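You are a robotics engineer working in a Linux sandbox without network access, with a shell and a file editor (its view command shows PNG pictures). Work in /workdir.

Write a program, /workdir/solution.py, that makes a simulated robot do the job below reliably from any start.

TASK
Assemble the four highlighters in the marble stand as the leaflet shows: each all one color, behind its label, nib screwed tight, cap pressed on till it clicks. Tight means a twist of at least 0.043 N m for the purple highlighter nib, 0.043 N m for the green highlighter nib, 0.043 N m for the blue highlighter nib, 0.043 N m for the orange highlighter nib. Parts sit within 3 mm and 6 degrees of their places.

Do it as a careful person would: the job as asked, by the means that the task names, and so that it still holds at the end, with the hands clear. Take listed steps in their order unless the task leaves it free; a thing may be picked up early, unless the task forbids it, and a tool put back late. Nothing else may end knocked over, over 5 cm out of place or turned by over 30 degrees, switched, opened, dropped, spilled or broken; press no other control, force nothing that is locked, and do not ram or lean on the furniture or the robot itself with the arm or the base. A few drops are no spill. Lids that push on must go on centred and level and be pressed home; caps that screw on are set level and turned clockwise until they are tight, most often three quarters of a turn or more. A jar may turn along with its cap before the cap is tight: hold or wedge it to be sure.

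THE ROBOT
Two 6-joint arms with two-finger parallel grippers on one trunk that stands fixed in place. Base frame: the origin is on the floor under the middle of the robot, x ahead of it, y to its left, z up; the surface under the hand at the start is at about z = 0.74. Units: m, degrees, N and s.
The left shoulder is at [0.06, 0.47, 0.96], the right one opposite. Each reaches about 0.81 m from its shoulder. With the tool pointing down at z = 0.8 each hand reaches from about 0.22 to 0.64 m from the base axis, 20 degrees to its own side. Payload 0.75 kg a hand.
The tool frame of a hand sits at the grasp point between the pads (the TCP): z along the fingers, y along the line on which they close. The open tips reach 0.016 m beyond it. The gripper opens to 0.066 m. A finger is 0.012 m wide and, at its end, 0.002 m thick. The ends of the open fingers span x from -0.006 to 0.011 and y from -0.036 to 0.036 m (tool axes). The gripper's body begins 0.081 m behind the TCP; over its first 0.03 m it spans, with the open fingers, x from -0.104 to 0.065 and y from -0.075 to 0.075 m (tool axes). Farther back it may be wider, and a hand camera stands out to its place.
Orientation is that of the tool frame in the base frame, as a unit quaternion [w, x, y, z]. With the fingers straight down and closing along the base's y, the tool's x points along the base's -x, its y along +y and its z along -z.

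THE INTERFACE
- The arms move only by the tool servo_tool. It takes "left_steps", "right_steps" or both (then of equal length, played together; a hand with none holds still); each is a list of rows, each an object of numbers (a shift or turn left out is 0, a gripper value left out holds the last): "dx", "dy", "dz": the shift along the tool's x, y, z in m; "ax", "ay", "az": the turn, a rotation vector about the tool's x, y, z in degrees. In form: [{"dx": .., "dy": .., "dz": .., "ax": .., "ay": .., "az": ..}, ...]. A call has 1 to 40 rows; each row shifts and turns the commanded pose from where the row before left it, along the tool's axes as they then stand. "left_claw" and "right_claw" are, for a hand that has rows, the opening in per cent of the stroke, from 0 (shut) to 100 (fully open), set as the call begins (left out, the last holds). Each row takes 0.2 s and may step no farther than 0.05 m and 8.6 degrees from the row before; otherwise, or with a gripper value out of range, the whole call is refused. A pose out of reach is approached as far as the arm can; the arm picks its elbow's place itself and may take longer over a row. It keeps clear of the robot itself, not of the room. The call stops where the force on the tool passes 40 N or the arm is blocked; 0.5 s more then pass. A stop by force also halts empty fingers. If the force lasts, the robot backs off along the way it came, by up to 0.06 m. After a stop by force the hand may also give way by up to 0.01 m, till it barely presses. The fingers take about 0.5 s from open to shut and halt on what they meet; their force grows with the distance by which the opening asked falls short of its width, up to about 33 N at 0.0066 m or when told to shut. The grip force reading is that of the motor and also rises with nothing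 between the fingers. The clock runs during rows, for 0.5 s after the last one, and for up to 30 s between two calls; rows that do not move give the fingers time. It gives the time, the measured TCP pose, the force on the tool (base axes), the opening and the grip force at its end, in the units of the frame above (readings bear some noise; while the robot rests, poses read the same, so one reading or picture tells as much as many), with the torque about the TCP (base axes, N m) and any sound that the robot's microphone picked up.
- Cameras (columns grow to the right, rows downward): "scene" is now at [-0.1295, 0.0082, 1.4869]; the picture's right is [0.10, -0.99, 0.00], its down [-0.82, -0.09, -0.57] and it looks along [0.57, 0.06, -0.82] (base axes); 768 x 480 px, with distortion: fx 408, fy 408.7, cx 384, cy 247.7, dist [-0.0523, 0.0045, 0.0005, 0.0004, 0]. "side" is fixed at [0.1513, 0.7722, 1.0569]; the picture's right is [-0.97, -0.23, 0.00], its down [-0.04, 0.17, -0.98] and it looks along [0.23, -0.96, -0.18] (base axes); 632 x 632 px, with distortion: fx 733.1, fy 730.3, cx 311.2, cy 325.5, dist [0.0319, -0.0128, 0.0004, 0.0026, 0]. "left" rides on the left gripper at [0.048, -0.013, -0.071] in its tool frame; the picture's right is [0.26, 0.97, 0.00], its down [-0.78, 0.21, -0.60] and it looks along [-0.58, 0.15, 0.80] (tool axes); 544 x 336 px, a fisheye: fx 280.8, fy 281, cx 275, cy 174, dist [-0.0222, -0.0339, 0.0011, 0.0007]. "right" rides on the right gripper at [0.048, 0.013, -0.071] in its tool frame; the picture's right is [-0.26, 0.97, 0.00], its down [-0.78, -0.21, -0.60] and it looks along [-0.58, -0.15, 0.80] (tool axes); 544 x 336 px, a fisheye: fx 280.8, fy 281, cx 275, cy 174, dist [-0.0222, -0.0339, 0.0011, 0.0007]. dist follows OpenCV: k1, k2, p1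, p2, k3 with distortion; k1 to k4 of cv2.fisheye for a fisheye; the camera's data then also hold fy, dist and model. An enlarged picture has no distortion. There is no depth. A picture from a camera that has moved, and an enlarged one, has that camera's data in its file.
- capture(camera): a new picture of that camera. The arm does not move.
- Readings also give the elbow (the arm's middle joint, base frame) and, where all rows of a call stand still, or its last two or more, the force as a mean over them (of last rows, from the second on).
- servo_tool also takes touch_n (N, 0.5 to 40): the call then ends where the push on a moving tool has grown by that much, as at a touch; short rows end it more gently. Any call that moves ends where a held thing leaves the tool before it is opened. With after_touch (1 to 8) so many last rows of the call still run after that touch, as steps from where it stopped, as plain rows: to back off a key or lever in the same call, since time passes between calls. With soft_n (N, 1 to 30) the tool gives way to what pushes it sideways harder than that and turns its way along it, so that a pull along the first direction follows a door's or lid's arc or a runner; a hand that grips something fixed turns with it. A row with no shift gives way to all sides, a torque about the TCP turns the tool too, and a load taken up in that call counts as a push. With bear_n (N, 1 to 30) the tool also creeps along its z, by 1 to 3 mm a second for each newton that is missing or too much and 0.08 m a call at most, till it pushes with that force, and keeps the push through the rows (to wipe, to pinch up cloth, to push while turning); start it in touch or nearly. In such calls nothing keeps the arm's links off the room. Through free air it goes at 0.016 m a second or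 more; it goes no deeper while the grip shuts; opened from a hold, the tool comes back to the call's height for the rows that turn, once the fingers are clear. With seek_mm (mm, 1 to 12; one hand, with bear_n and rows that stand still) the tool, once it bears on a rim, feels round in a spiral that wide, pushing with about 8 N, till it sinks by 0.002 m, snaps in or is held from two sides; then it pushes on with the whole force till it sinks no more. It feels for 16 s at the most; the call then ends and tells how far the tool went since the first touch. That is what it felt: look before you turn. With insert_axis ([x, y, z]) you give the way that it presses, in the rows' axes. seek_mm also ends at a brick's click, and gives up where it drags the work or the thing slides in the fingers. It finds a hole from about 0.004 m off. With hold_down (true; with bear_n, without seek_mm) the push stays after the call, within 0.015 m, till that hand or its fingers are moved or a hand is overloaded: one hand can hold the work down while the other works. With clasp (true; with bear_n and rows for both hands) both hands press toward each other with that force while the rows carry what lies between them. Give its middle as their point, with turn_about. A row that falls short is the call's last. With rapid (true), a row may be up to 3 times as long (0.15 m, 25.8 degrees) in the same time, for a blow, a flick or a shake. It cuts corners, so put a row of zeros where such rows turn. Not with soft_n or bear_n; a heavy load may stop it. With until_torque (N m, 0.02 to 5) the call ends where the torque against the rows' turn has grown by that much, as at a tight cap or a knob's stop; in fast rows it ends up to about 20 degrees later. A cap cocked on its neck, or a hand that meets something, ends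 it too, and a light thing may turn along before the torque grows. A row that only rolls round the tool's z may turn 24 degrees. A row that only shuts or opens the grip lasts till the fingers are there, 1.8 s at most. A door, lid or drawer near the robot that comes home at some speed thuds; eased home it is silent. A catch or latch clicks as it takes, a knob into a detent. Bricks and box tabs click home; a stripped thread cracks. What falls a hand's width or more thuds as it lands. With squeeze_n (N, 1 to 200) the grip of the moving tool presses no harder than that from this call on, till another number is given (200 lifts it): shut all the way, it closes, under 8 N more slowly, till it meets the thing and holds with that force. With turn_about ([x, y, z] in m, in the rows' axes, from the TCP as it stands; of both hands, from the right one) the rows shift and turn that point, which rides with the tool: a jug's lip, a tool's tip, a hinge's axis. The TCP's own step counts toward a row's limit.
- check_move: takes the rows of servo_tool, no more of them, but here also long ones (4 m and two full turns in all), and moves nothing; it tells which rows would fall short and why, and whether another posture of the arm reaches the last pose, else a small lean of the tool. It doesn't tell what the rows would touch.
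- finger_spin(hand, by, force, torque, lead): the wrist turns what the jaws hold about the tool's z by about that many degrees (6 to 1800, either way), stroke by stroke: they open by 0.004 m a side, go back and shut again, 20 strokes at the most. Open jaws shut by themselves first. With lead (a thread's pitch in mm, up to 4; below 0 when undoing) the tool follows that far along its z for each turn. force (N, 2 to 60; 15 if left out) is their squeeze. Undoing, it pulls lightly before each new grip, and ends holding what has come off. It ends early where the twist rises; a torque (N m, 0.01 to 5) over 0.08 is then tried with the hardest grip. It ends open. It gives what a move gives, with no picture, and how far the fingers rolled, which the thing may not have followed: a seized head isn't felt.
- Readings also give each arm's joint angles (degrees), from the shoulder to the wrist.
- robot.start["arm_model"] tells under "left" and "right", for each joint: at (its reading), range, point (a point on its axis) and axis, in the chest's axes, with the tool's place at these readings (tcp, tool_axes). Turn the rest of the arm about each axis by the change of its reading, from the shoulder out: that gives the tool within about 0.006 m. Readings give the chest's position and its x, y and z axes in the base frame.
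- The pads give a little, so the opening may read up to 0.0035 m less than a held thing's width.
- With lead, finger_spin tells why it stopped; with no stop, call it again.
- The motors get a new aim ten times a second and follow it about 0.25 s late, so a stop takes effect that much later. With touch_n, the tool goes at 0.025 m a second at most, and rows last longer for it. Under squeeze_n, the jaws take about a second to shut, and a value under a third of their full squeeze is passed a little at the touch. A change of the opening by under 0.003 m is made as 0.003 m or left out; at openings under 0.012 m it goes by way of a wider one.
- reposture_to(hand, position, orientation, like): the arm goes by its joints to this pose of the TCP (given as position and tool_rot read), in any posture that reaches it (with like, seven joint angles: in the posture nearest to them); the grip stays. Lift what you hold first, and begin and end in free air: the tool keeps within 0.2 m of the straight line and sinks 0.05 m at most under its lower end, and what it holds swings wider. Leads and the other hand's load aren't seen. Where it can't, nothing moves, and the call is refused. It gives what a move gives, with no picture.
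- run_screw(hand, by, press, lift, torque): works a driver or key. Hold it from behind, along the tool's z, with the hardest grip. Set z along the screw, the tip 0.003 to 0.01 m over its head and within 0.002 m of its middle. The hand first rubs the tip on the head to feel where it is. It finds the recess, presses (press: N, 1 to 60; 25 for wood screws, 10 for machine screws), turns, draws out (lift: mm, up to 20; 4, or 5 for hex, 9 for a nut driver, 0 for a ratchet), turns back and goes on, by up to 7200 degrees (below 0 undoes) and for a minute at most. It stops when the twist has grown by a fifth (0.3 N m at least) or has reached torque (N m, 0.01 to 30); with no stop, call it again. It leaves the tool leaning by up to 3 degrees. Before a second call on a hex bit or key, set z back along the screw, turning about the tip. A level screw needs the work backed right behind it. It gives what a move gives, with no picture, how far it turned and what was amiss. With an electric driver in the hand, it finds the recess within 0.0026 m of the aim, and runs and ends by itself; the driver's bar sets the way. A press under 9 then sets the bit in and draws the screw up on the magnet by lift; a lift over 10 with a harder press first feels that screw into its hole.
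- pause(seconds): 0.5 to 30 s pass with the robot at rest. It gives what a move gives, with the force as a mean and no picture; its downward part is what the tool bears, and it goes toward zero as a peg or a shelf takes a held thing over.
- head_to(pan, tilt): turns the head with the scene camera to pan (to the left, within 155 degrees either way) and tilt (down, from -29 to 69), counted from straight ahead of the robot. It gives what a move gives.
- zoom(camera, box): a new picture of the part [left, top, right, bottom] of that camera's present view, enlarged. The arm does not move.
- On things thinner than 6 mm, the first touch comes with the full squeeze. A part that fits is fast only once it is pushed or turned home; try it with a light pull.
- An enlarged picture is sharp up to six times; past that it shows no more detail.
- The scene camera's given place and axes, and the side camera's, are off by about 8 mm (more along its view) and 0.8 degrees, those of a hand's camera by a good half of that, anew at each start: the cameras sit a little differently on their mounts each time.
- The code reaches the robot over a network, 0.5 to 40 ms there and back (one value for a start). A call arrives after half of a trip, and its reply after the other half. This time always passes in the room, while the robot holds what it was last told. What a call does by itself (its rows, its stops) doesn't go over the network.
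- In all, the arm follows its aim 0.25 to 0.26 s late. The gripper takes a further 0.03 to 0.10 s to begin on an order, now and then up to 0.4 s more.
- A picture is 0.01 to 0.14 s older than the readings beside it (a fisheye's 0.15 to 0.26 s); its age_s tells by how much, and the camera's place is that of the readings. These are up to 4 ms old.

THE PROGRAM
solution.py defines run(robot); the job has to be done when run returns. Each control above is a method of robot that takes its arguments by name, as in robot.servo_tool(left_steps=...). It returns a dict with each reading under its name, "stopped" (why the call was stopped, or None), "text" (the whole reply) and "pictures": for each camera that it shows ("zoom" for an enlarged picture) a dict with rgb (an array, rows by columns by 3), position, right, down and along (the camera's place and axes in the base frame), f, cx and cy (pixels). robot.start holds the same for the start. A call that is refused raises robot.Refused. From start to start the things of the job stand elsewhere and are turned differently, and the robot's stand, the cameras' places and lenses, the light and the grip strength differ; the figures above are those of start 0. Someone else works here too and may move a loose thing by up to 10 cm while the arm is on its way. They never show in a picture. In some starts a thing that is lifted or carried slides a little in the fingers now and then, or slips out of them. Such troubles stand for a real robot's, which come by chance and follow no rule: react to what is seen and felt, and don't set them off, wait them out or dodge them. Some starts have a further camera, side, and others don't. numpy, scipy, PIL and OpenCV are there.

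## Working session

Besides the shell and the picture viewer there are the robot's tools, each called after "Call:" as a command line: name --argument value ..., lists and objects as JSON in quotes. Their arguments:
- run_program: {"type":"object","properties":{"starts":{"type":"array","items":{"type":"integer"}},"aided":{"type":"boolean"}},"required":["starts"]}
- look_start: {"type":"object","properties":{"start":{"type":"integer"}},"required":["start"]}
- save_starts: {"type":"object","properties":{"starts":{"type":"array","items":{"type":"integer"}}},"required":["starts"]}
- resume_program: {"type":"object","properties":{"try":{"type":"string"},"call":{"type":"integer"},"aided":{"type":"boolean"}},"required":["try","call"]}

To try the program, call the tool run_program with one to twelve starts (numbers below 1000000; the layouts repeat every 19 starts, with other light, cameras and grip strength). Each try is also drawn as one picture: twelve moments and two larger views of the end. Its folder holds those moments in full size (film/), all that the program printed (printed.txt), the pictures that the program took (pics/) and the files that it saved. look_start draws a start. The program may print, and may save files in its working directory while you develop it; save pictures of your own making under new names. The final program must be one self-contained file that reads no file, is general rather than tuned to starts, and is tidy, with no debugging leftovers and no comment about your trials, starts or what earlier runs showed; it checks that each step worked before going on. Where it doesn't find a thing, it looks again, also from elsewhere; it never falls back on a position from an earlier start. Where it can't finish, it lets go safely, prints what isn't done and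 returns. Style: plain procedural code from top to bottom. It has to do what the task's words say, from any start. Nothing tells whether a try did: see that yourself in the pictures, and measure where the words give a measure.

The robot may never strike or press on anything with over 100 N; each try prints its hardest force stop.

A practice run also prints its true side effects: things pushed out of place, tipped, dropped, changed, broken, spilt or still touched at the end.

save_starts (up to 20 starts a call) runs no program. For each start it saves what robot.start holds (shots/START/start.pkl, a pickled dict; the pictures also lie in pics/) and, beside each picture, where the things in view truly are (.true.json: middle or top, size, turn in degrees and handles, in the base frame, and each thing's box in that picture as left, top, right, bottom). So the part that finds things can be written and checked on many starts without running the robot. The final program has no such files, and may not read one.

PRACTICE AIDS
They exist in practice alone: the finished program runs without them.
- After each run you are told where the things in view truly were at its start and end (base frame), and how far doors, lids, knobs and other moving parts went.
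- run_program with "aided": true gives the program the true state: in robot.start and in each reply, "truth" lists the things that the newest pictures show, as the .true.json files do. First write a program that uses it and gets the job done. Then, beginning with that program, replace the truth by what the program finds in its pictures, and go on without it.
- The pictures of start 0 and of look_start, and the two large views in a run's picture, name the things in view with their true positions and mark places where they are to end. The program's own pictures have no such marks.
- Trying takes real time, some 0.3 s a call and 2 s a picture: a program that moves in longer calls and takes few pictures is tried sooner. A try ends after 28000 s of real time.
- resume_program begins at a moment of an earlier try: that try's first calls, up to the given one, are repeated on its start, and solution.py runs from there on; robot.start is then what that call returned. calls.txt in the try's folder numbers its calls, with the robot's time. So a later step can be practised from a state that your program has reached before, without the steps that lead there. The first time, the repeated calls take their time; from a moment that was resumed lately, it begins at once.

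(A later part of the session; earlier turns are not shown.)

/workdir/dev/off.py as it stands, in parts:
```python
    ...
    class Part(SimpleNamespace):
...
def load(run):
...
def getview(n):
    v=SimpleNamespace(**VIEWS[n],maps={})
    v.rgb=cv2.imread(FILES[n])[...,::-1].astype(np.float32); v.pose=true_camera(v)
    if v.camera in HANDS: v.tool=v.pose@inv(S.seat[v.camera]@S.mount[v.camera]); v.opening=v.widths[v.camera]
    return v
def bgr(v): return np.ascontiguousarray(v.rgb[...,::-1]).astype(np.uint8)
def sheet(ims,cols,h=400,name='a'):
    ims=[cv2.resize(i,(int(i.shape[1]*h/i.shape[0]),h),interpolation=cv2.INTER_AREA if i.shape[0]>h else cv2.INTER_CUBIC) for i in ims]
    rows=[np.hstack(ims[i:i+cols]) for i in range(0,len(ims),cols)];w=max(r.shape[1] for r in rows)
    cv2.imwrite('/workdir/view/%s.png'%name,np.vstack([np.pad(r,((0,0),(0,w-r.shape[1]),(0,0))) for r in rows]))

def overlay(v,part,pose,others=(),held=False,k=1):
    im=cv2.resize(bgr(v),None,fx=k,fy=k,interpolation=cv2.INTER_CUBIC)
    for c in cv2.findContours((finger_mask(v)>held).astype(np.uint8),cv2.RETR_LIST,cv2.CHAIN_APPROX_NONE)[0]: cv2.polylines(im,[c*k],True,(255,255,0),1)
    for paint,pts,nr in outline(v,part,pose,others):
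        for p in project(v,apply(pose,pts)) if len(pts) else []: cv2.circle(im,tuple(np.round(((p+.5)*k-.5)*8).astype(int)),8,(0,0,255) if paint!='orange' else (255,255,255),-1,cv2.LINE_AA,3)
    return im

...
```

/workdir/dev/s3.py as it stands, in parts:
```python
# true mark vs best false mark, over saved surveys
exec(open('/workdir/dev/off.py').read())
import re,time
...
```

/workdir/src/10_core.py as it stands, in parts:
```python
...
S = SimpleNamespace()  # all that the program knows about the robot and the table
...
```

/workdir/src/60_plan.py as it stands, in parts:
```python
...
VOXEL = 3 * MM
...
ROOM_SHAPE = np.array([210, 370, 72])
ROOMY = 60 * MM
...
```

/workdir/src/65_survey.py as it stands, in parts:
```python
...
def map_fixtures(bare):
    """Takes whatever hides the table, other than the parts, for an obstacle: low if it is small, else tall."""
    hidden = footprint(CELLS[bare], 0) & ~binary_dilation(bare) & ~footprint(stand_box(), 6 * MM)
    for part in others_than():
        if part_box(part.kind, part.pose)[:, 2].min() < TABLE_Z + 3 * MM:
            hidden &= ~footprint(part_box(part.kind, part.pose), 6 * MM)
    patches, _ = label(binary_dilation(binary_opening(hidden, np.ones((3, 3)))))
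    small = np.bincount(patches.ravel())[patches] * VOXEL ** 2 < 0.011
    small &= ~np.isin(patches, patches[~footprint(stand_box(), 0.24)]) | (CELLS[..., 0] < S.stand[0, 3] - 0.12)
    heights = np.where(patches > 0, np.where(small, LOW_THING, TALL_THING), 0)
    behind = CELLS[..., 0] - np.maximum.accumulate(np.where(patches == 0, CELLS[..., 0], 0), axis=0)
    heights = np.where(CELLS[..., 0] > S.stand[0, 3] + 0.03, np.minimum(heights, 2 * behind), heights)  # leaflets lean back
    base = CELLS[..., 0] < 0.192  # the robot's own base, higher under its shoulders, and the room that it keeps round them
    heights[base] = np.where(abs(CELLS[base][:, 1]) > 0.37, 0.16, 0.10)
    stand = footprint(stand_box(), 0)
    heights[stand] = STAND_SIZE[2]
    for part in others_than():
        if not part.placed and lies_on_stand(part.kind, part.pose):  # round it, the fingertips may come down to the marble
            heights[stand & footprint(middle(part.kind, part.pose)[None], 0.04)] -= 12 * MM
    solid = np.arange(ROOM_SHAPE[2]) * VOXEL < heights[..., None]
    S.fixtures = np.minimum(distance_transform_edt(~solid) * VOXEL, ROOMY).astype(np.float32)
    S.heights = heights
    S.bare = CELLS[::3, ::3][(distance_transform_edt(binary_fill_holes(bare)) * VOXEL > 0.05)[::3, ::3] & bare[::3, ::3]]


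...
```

Call:
run_program --starts '[57,58,59,60,61,62,63,64]'

```text
start 57: the program ran to its end; ended at 1428 s after 774 calls; force stops 0; side effects: none; picture: runs/035_start57/film.png
truly, at the start (base frame, m): marble desk stand middle [0.507, -0.034, 0.758], turned -101.0 degrees; purple highlighter barrel middle [0.335, -0.151, 0.783], turned 5.0 degrees; purple ink cartridge middle [0.384, 0.018, 0.782], turned -90.0 degrees; green highlighter barrel middle [0.505, 0.211, 0.783], turned -115.0 degrees; green ink cartridge middle [0.384, -0.066, 0.782], turned -90.0 degrees; blue highlighter barrel middle [0.524, 0.108, 0.783], turned 180.0 degrees; blue ink cartridge middle [0.385, 0.06, 0.782], turned -90.0 degrees; orange highlighter barrel middle [0.346, 0.162, 0.783], turned -140.0 degrees; orange ink cartridge middle [0.384, -0.024, 0.782], turned -90.0 degrees; purple highlighter nib middle [0.457, -0.186, 0.761], turned -85.0 degrees; purple barrel cap middle [0.581, -0.304, 0.764], turned -99.0 degrees; green highlighter nib middle [0.408, -0.219, 0.749], turned -67.0 degrees; green barrel cap middle [0.302, -0.271, 0.764], turned -105.0 degrees; blue highlighter nib middle [0.397, -0.135, 0.761], turned -108.0 degrees; blue barrel cap middle [0.404, -0.304, 0.764], turned -53.0 degrees; orange highlighter nib middle [0.461, -0.256, 0.761], turned -91.0 degrees
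truly, at the end (base frame, m): marble desk stand middle [0.519, -0.02, 0.758], turned -94.0 degrees; purple highlighter barrel middle [0.539, 0.056, 0.791], turned 86.0 degrees; purple ink cartridge middle [0.539, 0.056, 0.811], turned 12.0 degrees; green highlighter barrel middle [0.417, 0.158, 0.754], turned -80.0 degrees; green ink cartridge middle [0.378, -0.07, 0.782], turned -90.0 degrees; blue highlighter barrel middle [0.531, -0.048, 0.791], turned 176.0 degrees; blue ink cartridge middle [0.532, -0.047, 0.811], turned -117.0 degrees; orange highlighter barrel middle [0.528, -0.099, 0.791], turned -94.0 degrees; orange ink cartridge middle [0.527, -0.099, 0.811], turned -100.0 degrees; purple highlighter nib middle [0.534, 0.006, 0.782], turned 161.0 degrees; purple barrel cap middle [0.581, -0.304, 0.764], turned -99.0 degrees; green highlighter nib middle [0.408, -0.219, 0.749], turned -67.0 degrees; green barrel cap middle [0.302, -0.271, 0.764], turned -105.0 degrees; blue highlighter nib middle [0.504, -0.073, 0.785], turned -55.0 degrees; blue barrel cap middle [0.404, -0.304, 0.764], turned -53.0 degrees; orange highlighter nib middle [0.528, -0.099, 0.853], turned -16.0 degrees
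Trouble: dropped
Trouble: dropped
Trouble: the green barrel is not where it was
Trouble: the green barrel is not where it was
Trouble: the green barrel is not where it was
Trouble: the green barrel is not where it was
Trouble: the green barrel is not where it was
Trouble: dropped
Trouble: dropped
Trouble: dropped
Trouble: dropped
Trouble: the stand's labels are not clear
Trouble: the blue barrel is not where it was
Trouble: the stand's labels are not clear
Trouble: dropped
Trouble: the stand's labels are not clear
Trouble: the orange nib is not where it was
Trouble: the stand's labels are not clear
Trouble: the purple barrel is not where it was
Trouble: the stand's labels are not clear
Trouble: the purple barrel is not where it was
Trouble: the stand's labels are not clear
Trouble: the orange nib is not where it was
Trouble: the stand's labels are not clear
Trouble: no grip on the blue nib has room
Trouble: the stand's labels are not clear
Trouble: the purple barrel is not where it was
Trouble: the stand's labels are not clear
Trouble: the orange nib is not where it was
Trouble: the stand's labels are not clear
Trouble: no grip on the blue nib has room
Trouble: the stand's labels are not clear
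Trouble: the purple barrel is not where it was
Trouble: the stand's labels are not clear
Trouble: the orange nib is not where it was
Trouble: the stand's labels are not clear
Trouble: no grip on the blue nib has room
Trouble: the stand's labels are not clear
Trouble: the purple barrel is not where it was
Trouble: the stand's labels are not clear
Trouble: no grip on the orange nib has room
Trouble: the stand's labels are not clear
Trouble: no grip on the blue nib has room
Trouble: the stand's labels are not clear
Not done: the green barrel, the green cartridge, the purple nib, the green nib, the blue nib, the orange nib

start 58: the program ran to its end; ended at 1495 s after 854 calls; force stops 1, the hardest at 40 N; side effects: none; picture: runs/035_start58/film.png
truly, at the start (base frame, m): marble desk stand middle [0.436, 0.108, 0.758], turned -110.0 degrees; purple highlighter barrel middle [0.331, 0.223, 0.783], turned -101.0 degrees; purple ink cartridge middle [0.311, 0.061, 0.782], turned -99.0 degrees; green highlighter barrel middle [0.407, 0.321, 0.783], turned 90.0 degrees; green ink cartridge middle [0.298, -0.022, 0.782], turned -99.0 degrees; blue highlighter barrel middle [0.583, 0.34, 0.783], turned -178.0 degrees; blue ink cartridge middle [0.318, 0.102, 0.782], turned -99.0 degrees; orange highlighter barrel middle [0.302, 0.305, 0.783], turned 62.0 degrees; orange ink cartridge middle [0.305, 0.019, 0.782], turned -99.0 degrees; purple highlighter nib middle [0.374, -0.071, 0.761], turned -100.0 degrees; purple barrel cap middle [0.473, -0.145, 0.764], turned -97.0 degrees; green highlighter nib middle [0.468, -0.046, 0.749], turned 126.0 degrees; green barrel cap middle [0.328, -0.19, 0.764], turned -75.0 degrees; blue highlighter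 nib middle [0.464, -0.095, 0.761], turned -103.0 degrees; blue barrel cap middle [0.3, -0.139, 0.764], turned -114.0 degrees; orange highlighter nib middle [0.328, -0.074, 0.761], turned -73.0 degrees
truly, at the end (base frame, m): marble desk stand middle [0.437, 0.108, 0.758], turned -110.0 degrees; purple highlighter barrel middle [0.477, 0.176, 0.791], turned -110.0 degrees; purple ink cartridge middle [0.524, 0.065, 0.745], turned -20.0 degrees; green highlighter barrel middle [0.459, 0.127, 0.791], turned 159.0 degrees; green ink cartridge middle [0.46, 0.127, 0.811], turned 157.0 degrees; blue highlighter barrel middle [0.44, 0.079, 0.791], turned 159.0 degrees; blue ink cartridge middle [0.44, 0.078, 0.811], turned -94.0 degrees; orange highlighter barrel middle [0.423, 0.03, 0.791], turned 159.0 degrees; orange ink cartridge middle [0.423, 0.03, 0.811], turned -96.0 degrees; purple highlighter nib middle [0.374, -0.071, 0.761], turned -100.0 degrees; purple barrel cap middle [0.473, -0.145, 0.764], turned -97.0 degrees; green highlighter nib middle [0.459, 0.127, 0.853], turned 61.0 degrees; green barrel cap middle [0.328, -0.15, 0.764], turned -18.0 degrees; blue highlighter nib middle [0.44, 0.079, 0.853], turned -67.0 degrees; blue barrel cap middle [0.254, -0.095, 0.764], turned -124.0 degrees; orange highlighter nib middle [0.423, 0.03, 0.853], turned -138.0 degrees
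Trouble: dropped
Trouble: the blue barrel does not sit in the fingers as it should
Trouble: stopped in row 2 (left hand): the force on the tool passed its limit at 40 N (the readings are from after the stop); the commanded pose is now the measured one
Trouble: dropped
Trouble: dropped
Trouble: dropped
Trouble: dropped
Trouble: dropped
Trouble: no grip on the purple cartridge has room
Trouble: the green cartridge is not where it was
Trouble: the green cartridge is not where it was
Trouble: dropped
Trouble: dropped
Trouble: the green cartridge is not where it was
Trouble: the green cartridge is not where it was
Trouble: the purple cartridge does not get nearer to its place
Trouble: the purple cartridge does not get nearer to its place
Trouble: dropped
Not done: the purple cartridge, the purple nib

start 59: the program ran to its end; ended at 814 s after 475 calls; force stops 0; side effects: none; picture: runs/035_start59/film.png
truly, at the start (base frame, m): marble desk stand middle [0.478, 0.058, 0.758], turned -80.0 degrees; purple highlighter barrel middle [0.478, 0.233, 0.783], turned -40.0 degrees; purple ink cartridge middle [0.347, 0.009, 0.782], turned -88.0 degrees; green highlighter barrel middle [0.343, 0.167, 0.783], turned -42.0 degrees; green ink cartridge middle [0.35, -0.075, 0.782], turned -88.0 degrees; blue highlighter barrel middle [0.343, 0.251, 0.783], turned -177.0 degrees; blue ink cartridge middle [0.346, 0.051, 0.782], turned -88.0 degrees; orange highlighter barrel middle [0.302, 0.116, 0.783], turned -32.0 degrees; orange ink cartridge middle [0.348, -0.033, 0.782], turned -88.0 degrees; purple highlighter nib middle [0.411, -0.139, 0.749], turned 46.0 degrees; purple barrel cap middle [0.561, -0.225, 0.764], turned -126.0 degrees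; green highlighter nib middle [0.533, -0.137, 0.761], turned -97.0 degrees; green barrel cap middle [0.345, -0.22, 0.764], turned -95.0 degrees; blue highlighter nib middle [0.486, -0.098, 0.749], turned 133.0 degrees; blue barrel cap middle [0.458, -0.244, 0.764], turned -110.0 degrees; orange highlighter nib middle [0.405, -0.201, 0.761], turned -69.0 degrees
truly, at the end (base frame, m): marble desk stand middle [0.478, 0.058, 0.758], turned -80.0 degrees; purple highlighter barrel middle [0.478, 0.137, 0.791], turned -80.0 degrees; purple ink cartridge middle [0.477, 0.137, 0.811], turned -32.0 degrees; green highlighter barrel middle [0.487, 0.086, 0.791], turned 10.0 degrees; green ink cartridge middle [0.487, 0.086, 0.811], turned -124.0 degrees; blue highlighter barrel middle [0.497, 0.035, 0.791], turned 10.0 degrees; blue ink cartridge middle [0.496, 0.035, 0.811], turned -44.0 degrees; orange highlighter barrel middle [0.505, -0.017, 0.791], turned -81.0 degrees; orange ink cartridge middle [0.506, -0.016, 0.811], turned 7.0 degrees; purple highlighter nib middle [0.478, 0.137, 0.853], turned 34.0 degrees; purple barrel cap middle [0.561, -0.225, 0.764], turned -126.0 degrees; green highlighter nib middle [0.487, 0.086, 0.853], turned -20.0 degrees; green barrel cap middle [0.345, -0.22, 0.764], turned -95.0 degrees; blue highlighter nib middle [0.496, 0.035, 0.853], turned -173.0 degrees; blue barrel cap middle [0.458, -0.244, 0.764], turned -110.0 degrees; orange highlighter nib middle [0.505, -0.017, 0.853], turned 173.0 degrees
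Trouble: dropped
Trouble: dropped
Trouble: dropped
Trouble: dropped
Trouble: dropped
All four highlighters are assembled.

start 60: the program ran to its end; ended at 1101 s after 631 calls; force stops 2, the hardest at 46 N; side effects: none; picture: runs/035_start60/film.png
truly, at the start (base frame, m): marble desk stand middle [0.497, 0.039, 0.758], turned -69.0 degrees; purple highlighter barrel middle [0.3, -0.009, 0.783], turned -20.0 degrees; purple ink cartridge middle [0.378, 0.085, 0.782], turned -95.0 degrees; green highlighter barrel middle [0.295, 0.047, 0.783], turned -68.0 degrees; green ink cartridge middle [0.371, 0.002, 0.782], turned -95.0 degrees; blue highlighter barrel middle [0.401, 0.221, 0.783], turned 168.0 degrees; blue ink cartridge middle [0.381, 0.127, 0.782], turned -95.0 degrees; orange highlighter barrel middle [0.525, 0.286, 0.783], turned -100.0 degrees; orange ink cartridge middle [0.374, 0.044, 0.782], turned -95.0 degrees; purple highlighter nib middle [0.34, -0.06, 0.749], turned 76.0 degrees; purple barrel cap middle [0.624, -0.186, 0.764], turned -88.0 degrees; green highlighter nib middle [0.552, -0.115, 0.761], turned -72.0 degrees; green barrel cap middle [0.371, -0.203, 0.764], turned -65.0 degrees; blue highlighter nib middle [0.425, -0.108, 0.761], turned -124.0 degrees; blue barrel cap middle [0.535, -0.223, 0.764], turned -113.0 degrees; orange highlighter nib middle [0.322, -0.114, 0.761], turned -91.0 degrees
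truly, at the end (base frame, m): marble desk stand middle [0.499, 0.039, 0.758], turned -70.0 degrees; purple highlighter barrel middle [0.485, 0.117, 0.791], turned -70.0 degrees; purple ink cartridge middle [0.393, 0.108, 0.745], turned -8.0 degrees; green highlighter barrel middle [0.503, 0.068, 0.791], turned -71.0 degrees; green ink cartridge middle [0.503, 0.069, 0.811], turned -50.0 degrees; blue highlighter barrel middle [0.521, 0.019, 0.791], turned -161.0 degrees; blue ink cartridge middle [0.521, 0.019, 0.811], turned 13.0 degrees; orange highlighter barrel middle [0.539, -0.03, 0.791], turned 110.0 degrees; orange ink cartridge middle [0.143, 0.1, 0.051], turned 72.0 degrees; purple highlighter nib middle [0.34, -0.06, 0.749], turned 76.0 degrees; purple barrel cap middle [0.624, -0.186, 0.764], turned -88.0 degrees; green highlighter nib middle [0.503, 0.068, 0.853], turned -175.0 degrees; green barrel cap middle [0.371, -0.203, 0.764], turned -65.0 degrees; blue highlighter nib middle [0.521, 0.019, 0.853], turned -169.0 degrees; blue barrel cap middle [0.535, -0.223, 0.764], turned -113.0 degrees; orange highlighter nib middle [0.539, -0.03, 0.853], turned -158.0 degrees
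Trouble: dropped
Trouble: dropped
Trouble: dropped
Trouble: dropped
Trouble: the purple cartridge is not where it was
Trouble: the purple cartridge is not where it was
Trouble: stopped in row 1 (right hand): the force on the tool passed its limit at 46 N (the readings are from after the stop); the commanded pose is now the measured one
Trouble: dropped
Trouble: the purple cartridge does not show in its place
Trouble: stopped in row 3 (left hand): the force on the tool passed its limit at 41 N (the readings are from after the stop); the commanded pose is now the measured one
Trouble: the purple cartridge sits too high
Trouble: dropped
Trouble: dropped
Not done: the purple cartridge, the purple nib

start 61: the program ran to its end; ended at 1053 s after 515 calls; force stops 0; side effects: hl barrel purple on the floor; picture: runs/035_start61/film.png
truly, at the start (base frame, m): marble desk stand middle [0.573, 0.072, 0.758], turned -82.0 degrees; purple highlighter barrel middle [0.325, 0.104, 0.783], turned 75.0 degrees; purple ink cartridge middle [0.478, 0.061, 0.782], turned -89.0 degrees; green highlighter barrel middle [0.399, 0.166, 0.783], turned 131.0 degrees; green ink cartridge middle [0.48, -0.023, 0.782], turned -89.0 degrees; blue highlighter barrel middle [0.547, 0.272, 0.783], turned 85.0 degrees; blue ink cartridge middle [0.477, 0.103, 0.782], turned -89.0 degrees; orange highlighter barrel middle [0.448, 0.342, 0.783], turned -2.0 degrees; orange ink cartridge middle [0.479, 0.019, 0.782], turned -89.0 degrees; purple highlighter nib middle [0.478, -0.084, 0.761], turned -125.0 degrees; purple barrel cap middle [0.612, -0.231, 0.751], turned -30.0 degrees; green highlighter nib middle [0.608, -0.096, 0.749], turned -161.0 degrees; green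 barrel cap middle [0.42, -0.231, 0.764], turned -72.0 degrees; blue highlighter nib middle [0.409, -0.08, 0.761], turned -113.0 degrees; blue barrel cap middle [0.461, -0.18, 0.764], turned -90.0 degrees; orange highlighter nib middle [0.529, -0.096, 0.749], turned 90.0 degrees
truly, at the end (base frame, m): marble desk stand middle [0.573, 0.072, 0.758], turned -82.0 degrees; purple highlighter barrel middle [0.341, 0.137, 0.011], turned -81.0 degrees; purple ink cartridge middle [0.476, 0.064, 0.782], turned -90.0 degrees; green highlighter barrel middle [0.584, 0.099, 0.791], turned -172.0 degrees; green ink cartridge middle [0.583, 0.099, 0.811], turned -167.0 degrees; blue highlighter barrel middle [0.591, 0.048, 0.791], turned -82.0 degrees; blue ink cartridge middle [0.591, 0.048, 0.811], turned -37.0 degrees; orange highlighter barrel middle [0.395, 0.003, 0.751], turned -91.0 degrees; orange ink cartridge middle [0.476, 0.022, 0.782], turned -90.0 degrees; purple highlighter nib middle [0.478, -0.084, 0.761], turned -125.0 degrees; purple barrel cap middle [0.612, -0.231, 0.751], turned -30.0 degrees; green highlighter nib middle [0.584, 0.099, 0.853], turned 128.0 degrees; green barrel cap middle [0.42, -0.231, 0.764], turned -72.0 degrees; blue highlighter nib middle [0.591, 0.048, 0.853], turned -67.0 degrees; blue barrel cap middle [0.461, -0.18, 0.764], turned -90.0 degrees; orange highlighter nib middle [0.529, -0.096, 0.749], turned 90.0 degrees
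Trouble: dropped
Trouble: dropped
Trouble: dropped
Trouble: dropped
Trouble: no grip on the orange barrel has room
Trouble: the purple barrel does not show in its place
Trouble: no grip on the orange barrel has room
Trouble: the purple barrel does not show in its place
Trouble: no grip on the orange barrel has room
Trouble: the purple barrel does not show in its place
Trouble: no grip on the orange barrel has room
Trouble: the purple barrel does not show in its place
Trouble: no grip on the orange barrel has room
Trouble: the purple barrel does not show in its place
Trouble: dropped
Trouble: dropped
Not done: the purple barrel, the orange barrel, the purple cartridge, the orange cartridge, the purple nib, the orange nib

start 62: the program ran to its end; ended at 985 s after 590 calls; force stops 0; side effects: none; picture: runs/035_start62/film.png
truly, at the start (base frame, m): marble desk stand middle [0.505, 0.023, 0.758], turned -80.0 degrees; purple highlighter barrel middle [0.365, 0.011, 0.783], turned -127.0 degrees; purple ink cartridge middle [0.345, 0.153, 0.782], turned -99.0 degrees; green highlighter barrel middle [0.28, 0.019, 0.783], turned -79.0 degrees; green ink cartridge middle [0.332, 0.07, 0.782], turned -99.0 degrees; blue highlighter barrel middle [0.428, 0.359, 0.783], turned -31.0 degrees; blue ink cartridge middle [0.351, 0.195, 0.782], turned -99.0 degrees; orange highlighter barrel middle [0.471, 0.315, 0.783], turned 98.0 degrees; orange ink cartridge middle [0.338, 0.112, 0.782], turned -99.0 degrees; purple highlighter nib middle [0.422, -0.141, 0.749], turned -79.0 degrees; purple barrel cap middle [0.489, -0.235, 0.764], turned -80.0 degrees; green highlighter nib middle [0.549, -0.129, 0.761], turned -100.0 degrees; green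 barrel cap middle [0.36, -0.178, 0.751], turned 116.0 degrees; blue highlighter nib middle [0.49, -0.185, 0.749], turned -158.0 degrees; blue barrel cap middle [0.423, -0.231, 0.764], turned -89.0 degrees; orange highlighter nib middle [0.305, -0.114, 0.761], turned -117.0 degrees
truly, at the end (base frame, m): marble desk stand middle [0.505, 0.023, 0.758], turned -80.0 degrees; purple highlighter barrel middle [0.506, 0.102, 0.791], turned -171.0 degrees; purple ink cartridge middle [0.506, 0.103, 0.811], turned -33.0 degrees; green highlighter barrel middle [0.514, 0.051, 0.791], turned 9.0 degrees; green ink cartridge middle [0.514, 0.052, 0.811], turned -167.0 degrees; blue highlighter barrel middle [0.523, 0.0, 0.791], turned -170.0 degrees; blue ink cartridge middle [0.523, 0.001, 0.811], turned -45.0 degrees; orange highlighter barrel middle [0.532, -0.052, 0.791], turned -81.0 degrees; orange ink cartridge middle [0.532, -0.052, 0.811], turned -143.0 degrees; purple highlighter nib middle [0.506, 0.102, 0.853], turned 102.0 degrees; purple barrel cap middle [0.489, -0.235, 0.764], turned -80.0 degrees; green highlighter nib middle [0.514, 0.051, 0.853], turned -91.0 degrees; green barrel cap middle [0.36, -0.178, 0.751], turned 116.0 degrees; blue highlighter nib middle [0.523, 0.0, 0.853], turned 9.0 degrees; blue barrel cap middle [0.423, -0.231, 0.764], turned -89.0 degrees; orange highlighter nib middle [0.532, -0.052, 0.853], turned -69.0 degrees
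Trouble: dropped
Trouble: dropped
Trouble: dropped
Trouble: dropped
Trouble: dropped
Trouble: no grip on the blue cartridge has room
Trouble: no grip on the blue cartridge has room
Trouble: dropped
Trouble: dropped
Trouble: dropped
All four highlighters are assembled.

start 63: the program did not end by itself; ended at 499 s after 233 calls; force stops 0; side effects: none; picture: runs/035_start63/film.png
truly, at the start (base frame, m): marble desk stand middle [0.549, 0.154, 0.758], turned 105.0 degrees; purple highlighter barrel middle [0.375, 0.272, 0.783], turned 101.0 degrees; purple ink cartridge middle [0.401, 0.163, 0.782], turned -91.0 degrees; green highlighter barrel middle [0.373, 0.337, 0.783], turned 97.0 degrees; green ink cartridge middle [0.399, 0.079, 0.782], turned -91.0 degrees; blue highlighter barrel middle [0.597, 0.346, 0.783], turned 166.0 degrees; blue ink cartridge middle [0.402, 0.205, 0.782], turned -91.0 degrees; orange highlighter barrel middle [0.338, 0.203, 0.783], turned -109.0 degrees; orange ink cartridge middle [0.4, 0.121, 0.782], turned -91.0 degrees; purple highlighter nib middle [0.416, -0.038, 0.761], turned -124.0 degrees; purple barrel cap middle [0.617, -0.132, 0.764], turned -118.0 degrees; green highlighter nib middle [0.595, -0.039, 0.761], turned -113.0 degrees; green barrel cap middle [0.52, -0.014, 0.764], turned -115.0 degrees; blue highlighter nib middle [0.595, 0.008, 0.761], turned -72.0 degrees; blue barrel cap middle [0.435, -0.173, 0.764], turned -104.0 degrees; orange highlighter nib middle [0.364, -0.001, 0.749], turned -63.0 degrees
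truly, at the end (base frame, m): marble desk stand middle [0.549, 0.154, 0.758], turned 105.0 degrees; purple highlighter barrel middle [0.396, 0.307, 0.754], turned 146.0 degrees; purple ink cartridge middle [0.401, 0.163, 0.782], turned -91.0 degrees; green highlighter barrel middle [0.543, 0.125, 0.791], turned 105.0 degrees; green ink cartridge middle [0.399, 0.079, 0.782], turned -91.0 degrees; blue highlighter barrel middle [0.529, 0.175, 0.791], turned 105.0 degrees; blue ink cartridge middle [0.402, 0.205, 0.782], turned -91.0 degrees; orange highlighter barrel middle [0.516, 0.226, 0.791], turned 15.0 degrees; orange ink cartridge middle [0.4, 0.121, 0.782], turned -91.0 degrees; purple highlighter nib middle [0.416, -0.038, 0.761], turned -124.0 degrees; purple barrel cap middle [0.617, -0.132, 0.764], turned -118.0 degrees; green highlighter nib middle [0.595, -0.039, 0.761], turned -113.0 degrees; green barrel cap middle [0.52, -0.014, 0.764], turned -115.0 degrees; blue highlighter nib middle [0.595, 0.008, 0.761], turned -72.0 degrees; blue barrel cap middle [0.435, -0.173, 0.764], turned -104.0 degrees; orange highlighter nib middle [0.364, -0.001, 0.749], turned -63.0 degrees
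Trouble: dropped
Trouble: dropped
Trouble: dropped
Trouble: dropped
Trouble: the purple barrel is not where it was
Trouble: the purple barrel is not where it was
Trouble: the purple barrel is not where it was

start 64: the program ran to its end; ended at 914 s after 534 calls; force stops 0; side effects: none; picture: runs/035_start64/film.png
truly, at the start (base frame, m): marble desk stand middle [0.493, 0.135, 0.758], turned 78.0 degrees; purple highlighter barrel middle [0.459, 0.365, 0.783], turned -84.0 degrees; purple ink cartridge middle [0.37, 0.119, 0.782], turned -83.0 degrees; green highlighter barrel middle [0.39, 0.287, 0.783], turned -65.0 degrees; green ink cartridge middle [0.381, 0.036, 0.782], turned -83.0 degrees; blue highlighter barrel middle [0.392, 0.221, 0.783], turned -166.0 degrees; blue ink cartridge middle [0.365, 0.16, 0.782], turned -83.0 degrees; orange highlighter barrel middle [0.295, 0.224, 0.783], turned 69.0 degrees; orange ink cartridge middle [0.375, 0.077, 0.782], turned -83.0 degrees; purple highlighter nib middle [0.448, -0.024, 0.761], turned -61.0 degrees; purple barrel cap middle [0.581, -0.173, 0.764], turned -88.0 degrees; green highlighter nib middle [0.408, -0.07, 0.749], turned -80.0 degrees; green barrel cap middle [0.339, -0.135, 0.751], turned -4.0 degrees; blue highlighter nib middle [0.517, -0.021, 0.749], turned -177.0 degrees; blue barrel cap middle [0.509, -0.179, 0.751], turned 10.0 degrees; orange highlighter nib middle [0.416, -0.119, 0.761], turned -81.0 degrees
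truly, at the end (base frame, m): marble desk stand middle [0.493, 0.135, 0.758], turned 78.0 degrees; purple highlighter barrel middle [0.463, 0.061, 0.791], turned 168.0 degrees; purple ink cartridge middle [0.463, 0.061, 0.811], turned -83.0 degrees; green highlighter barrel middle [0.474, 0.112, 0.791], turned -102.0 degrees; green ink cartridge middle [0.474, 0.112, 0.811], turned -112.0 degrees; blue highlighter barrel middle [0.485, 0.163, 0.791], turned 78.0 degrees; blue ink cartridge middle [0.485, 0.163, 0.811], turned -57.0 degrees; orange highlighter barrel middle [0.495, 0.214, 0.791], turned 168.0 degrees; orange ink cartridge middle [0.495, 0.214, 0.811], turned -131.0 degrees; purple highlighter nib middle [0.463, 0.061, 0.853], turned -73.0 degrees; purple barrel cap middle [0.581, -0.173, 0.764], turned -88.0 degrees; green highlighter nib middle [0.474, 0.112, 0.853], turned -144.0 degrees; green barrel cap middle [0.339, -0.135, 0.751], turned -4.0 degrees; blue highlighter nib middle [0.485, 0.163, 0.853], turned -156.0 degrees; blue barrel cap middle [0.509, -0.179, 0.751], turned 10.0 degrees; orange highlighter nib middle [0.495, 0.214, 0.853], turned -138.0 degrees
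Trouble: dropped
Trouble: dropped
Trouble: dropped
Trouble: dropped
Trouble: dropped
Trouble: dropped
Trouble: the stand's labels are not clear
Trouble: something keeps the fingers from the purple nib
Trouble: the stand's labels are not clear
Trouble: something keeps the fingers from the blue nib
Trouble: the stand's labels are not clear
Trouble: dropped
Trouble: the stand's labels are not clear
Trouble: dropped
Trouble: the stand's labels are not clear
All four highlighters are assembled.
```

```bash
cd /workdir; tail -5 runs/035_start63/log.txt | cut -c1-200; tail -3 runs/035_start63/printed.txt; dmesg 2>/dev/null | tail -3; for s in 57 58 60 61 62 63 64; do echo "== $s"; grep -E "DROP|TROUBLE" runs/035_start$s/log.txt | grep -v "TROUBLE dropped" | head -11| cut -c1-110; done
```

```text
[233 499s] found the orange nib 1.66 0.86 [0.3641 0.002  0.7483] False
[233 499s] found the purple cap 1.74 0.86 [ 0.6191 -0.1274  0.7635] True
[233 499s] found the green cap 1.75 0.85 [ 0.5202 -0.0097  0.7629] True
[233 499s] found the blue cap 1.74 0.9 [ 0.4377 -0.17    0.7633] True
[233 499s] found the orange cap 1.67 0.84 [ 0.4934 -0.1257  0.7633] True
Trouble: the purple barrel is not where it was
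Trouble: the purple barrel is not where it was
Trouble: the purple barrel is not where it was
== 57
[95 169s] DROP the green barrel 0.3 [0.512 0.175 0.855]
[143 263s] DROP the purple barrel 0.79 [0.534 0.043 0.838]
[163 312s] TROUBLE the green barrel is not where it was 
[184 364s] TROUBLE the green barrel is not where it was 
[203 412s] TROUBLE the green barrel is not where it was 
[222 457s] TROUBLE the green barrel is not where it was 
[241 500s] TROUBLE the green barrel is not where it was 
[265 548s] DROP the orange cartridge 0.0 [ 0.384 -0.025  0.774]
[292 602s] DROP the blue cartridge 0.61 [ 0.493 -0.032  0.859]
[387 734s] DROP the orange nib 1.0 [ 0.507 -0.11   0.86 ]
[414 788s] DROP the purple nib 0.93 [0.536 0.042 0.858]
== 58
[96 164s] DROP the blue barrel 0.0 [0.581 0.341 0.768]
[100 170s] TROUBLE the blue barrel does not sit in the fingers as it should 
[104 174s] TROUBLE stopped in row 2 (left hand): the force on the tool passed its limit at 40 N (the readings 
[131 232s] DROP the orange barrel 1.0 [0.423 0.03  0.801]
[158 287s] DROP the purple barrel 1.0 [0.478 0.177 0.803]
[233 394s] DROP the green cartridge 0.47 [0.387 0.047 0.863]
[259 445s] DROP the purple cartridge 0.65 [0.45  0.15  0.877]
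[285 496s] DROP the orange cartridge 0.85 [0.423 0.03  0.849]
[303 523s] TROUBLE no grip on the purple cartridge has room 
[320 574s] TROUBLE the green cartridge is not where it was 
[341 619s] TROUBLE the green cartridge is not where it was 
== 60
[71 136s] DROP the green barrel 1.0 [0.502 0.067 0.801]
[165 281s] DROP the green cartridge 1.0 [0.502 0.067 0.849]
[192 333s] DROP the orange cartridge 1.0 [ 0.533 -0.03   0.845]
[237 413s] DROP the blue cartridge 0.75 [0.513 0.024 0.86 ]
[257 458s] TROUBLE the purple cartridge is not where it was 
[276 502s] TROUBLE the purple cartridge is not where it was 
[306 557s] TROUBLE stopped in row 1 (right hand): the force on the tool passed its limit at 46 N (the readings
[337 626s] DROP the purple cartridge 0.63 [0.458 0.108 0.864]
[408 726s] TROUBLE the purple cartridge does not show in its place 
[429 768s] TROUBLE stopped in row 3 (left hand): the force on the tool passed its limit at 41 N (the readings 
[466 822s] TROUBLE the purple cartridge sits too high 
== 61
[71 143s] DROP the green barrel 1.0 [0.587 0.098 0.796]
[115 228s] DROP the blue barrel 0.97 [0.595 0.047 0.796]
[143 289s] DROP the purple barrel 0.34 [0.409 0.115 0.857]
[169 349s] DROP the orange barrel 1.0 [0.344 0.002 0.761]
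[188 380s] TROUBLE no grip on the orange barrel has room 
[205 440s] TROUBLE the purple barrel does not show in its place 
[226 489s] TROUBLE no grip on the orange barrel has room 
[245 533s] TROUBLE the purple barrel does not show in its place 
[262 558s] TROUBLE no grip on the orange barrel has room 
[279 613s] TROUBLE the purple barrel does not show in its place 
[296 637s] TROUBLE no grip on the orange barrel has room 
== 62
[71 145s] DROP the orange barrel 0.8 [ 0.503 -0.023  0.855]
[115 229s] DROP the blue barrel 0.94 [ 0.523 -0.001  0.802]
[164 317s] DROP the purple barrel 0.75 [0.504 0.104 0.86 ]
[239 439s] DROP the blue cartridge 1.0 [ 0.522 -0.     0.85 ]
[266 485s] DROP the purple cartridge 0.0 [0.336 0.15  0.777]
[334 581s] TROUBLE no grip on the blue cartridge has room 
[351 606s] TROUBLE no grip on the blue cartridge has room 
[374 655s] DROP the green nib 0.0 [ 0.542 -0.131  0.762]
[444 761s] DROP the blue nib 0.79 [ 0.508 -0.005  0.894]
[470 806s] DROP the purple nib 0.0 [ 0.411 -0.121  0.774]
== 63
[71 137s] DROP the blue barrel 1.0 [0.527 0.18  0.8  ]
[98 200s] DROP the orange barrel 1.0 [0.514 0.228 0.801]
[125 260s] DROP the green barrel 1.0 [0.541 0.13  0.8  ]
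[151 316s] DROP the purple barrel 0.0 [0.37  0.278 0.771]
[172 369s] TROUBLE the purple barrel is not where it was 
[197 427s] TROUBLE the purple barrel is not where it was 
[216 473s] TROUBLE the purple barrel is not where it was 
== 64
[71 148s] DROP the purple barrel 0.82 [0.456 0.066 0.856]
[119 232s] DROP the orange barrel 0.8 [0.487 0.219 0.86 ]
[145 289s] DROP the blue barrel 0.38 [0.409 0.207 0.861]
[241 430s] DROP the orange cartridge 1.0 [0.489 0.219 0.849]
[267 480s] DROP the green cartridge 0.0 [0.37  0.045 0.775]
[293 535s] DROP the blue cartridge 0.72 [0.477 0.169 0.866]
[300 544s] TROUBLE the stand's labels are not clear 
[374 647s] TROUBLE something keeps the fingers from the purple nib 
[380 656s] TROUBLE the stand's labels are not clear 
[427 739s] TROUBLE something keeps the fingers from the blue nib 
[433 748s] TROUBLE the stand's labels are not clear 
```

```bash
cd /workdir; python3 - <<'E'
s=open('src/65_survey.py').read()
a=s.index("    solid = np.arange(ROOM_SHAPE[2])"); b=s.index("    S.heights = heights")
s=s[:a]+'''    across = np.dstack([np.minimum(distance_transform_edt(heights <= z) * VOXEL, ROOMY).astype(np.float32) for z in np.arange(ROOM_SHAPE[2]) * VOXEL])
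    S.fixtures = across.copy()
    for up in range(1, int(ROOMY / VOXEL)):
        S.fixtures[..., up:] = np.minimum(S.fixtures[..., up:], np.hypot(across[..., :-up], up * VOXEL))
'''+s[b:]
open('src/65_survey.py','w').write(s)
E
cat > dev/v4.py <<'E'
exec(open('/workdir/dev/off.py').read())
ims=[]
for a in sys.argv[1:]:
    run,ns=a.split(':'); load(run)
    for n in ns.split(','):
        n=int(n); n=max(k for k in VIEWS if k<=n); v=getview(n); fs=[f for f in TR.get('fits',[]) if f['n']==[n]]; im=bgr(v)
        for kind in {(f['kind'],f['colour']) for f in fs}:
            f=max([f for f in fs if (f['kind'],f['colour'])==kind],key=lambda f:f['share'])
            o=overlay(v,Part(kind=f['kind'],colour=f['colour']),f['pose'],[Part(**d) for d in f['others']],f['held']); m=(o!=bgr(v)).any(2); im[m]=o[m]
        cv2.putText(im,run[-2:]+' '+str(n),(4,30),0,1,(0,255,255),2); ims.append(im)
sheet(ims,int(os.environ.get('C',4)),int(os.environ.get('H',330)))
E
python3 dev/v4.py 035_start57:163,184 035_start58:100,320,341 035_start60:257,276 035_start64:300,374,427; grep -E "found the green barrel" runs/035_start57/log.txt | head -4;  grep -E "found the green cartridge" runs/035_start58/log.txt | sed -n 4,9p
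```

```text
[63 109s] found the green barrel 1.85 0.95 [0.5053 0.2141 0.7829] True
[113 195s] found the green barrel 1.5 0.62 [0.4172 0.1592 0.7515] False
[161 291s] found the green barrel 1.49 0.63 [0.417  0.1592 0.7516] False
[180 341s] found the green barrel 1.47 0.63 [0.4168 0.1589 0.7515] False
[177 315s] found the green cartridge 1.55 0.81 [ 0.2984 -0.0224  0.7815] True
[251 421s] found the green cartridge 1.08 0.61 [0.3864 0.0471 0.818 ] True
[318 557s] found the green cartridge 1.0 0.55 [0.3864 0.0471 0.8181] True
[337 600s] found the green cartridge 1.01 0.56 [0.3863 0.0471 0.8183] True
[413 759s] found the green cartridge 1.09 0.6 [0.3862 0.0471 0.8181] True
[432 800s] found the green cartridge 0.9 0.32 [0.4126 0.0489 0.7804] False
```

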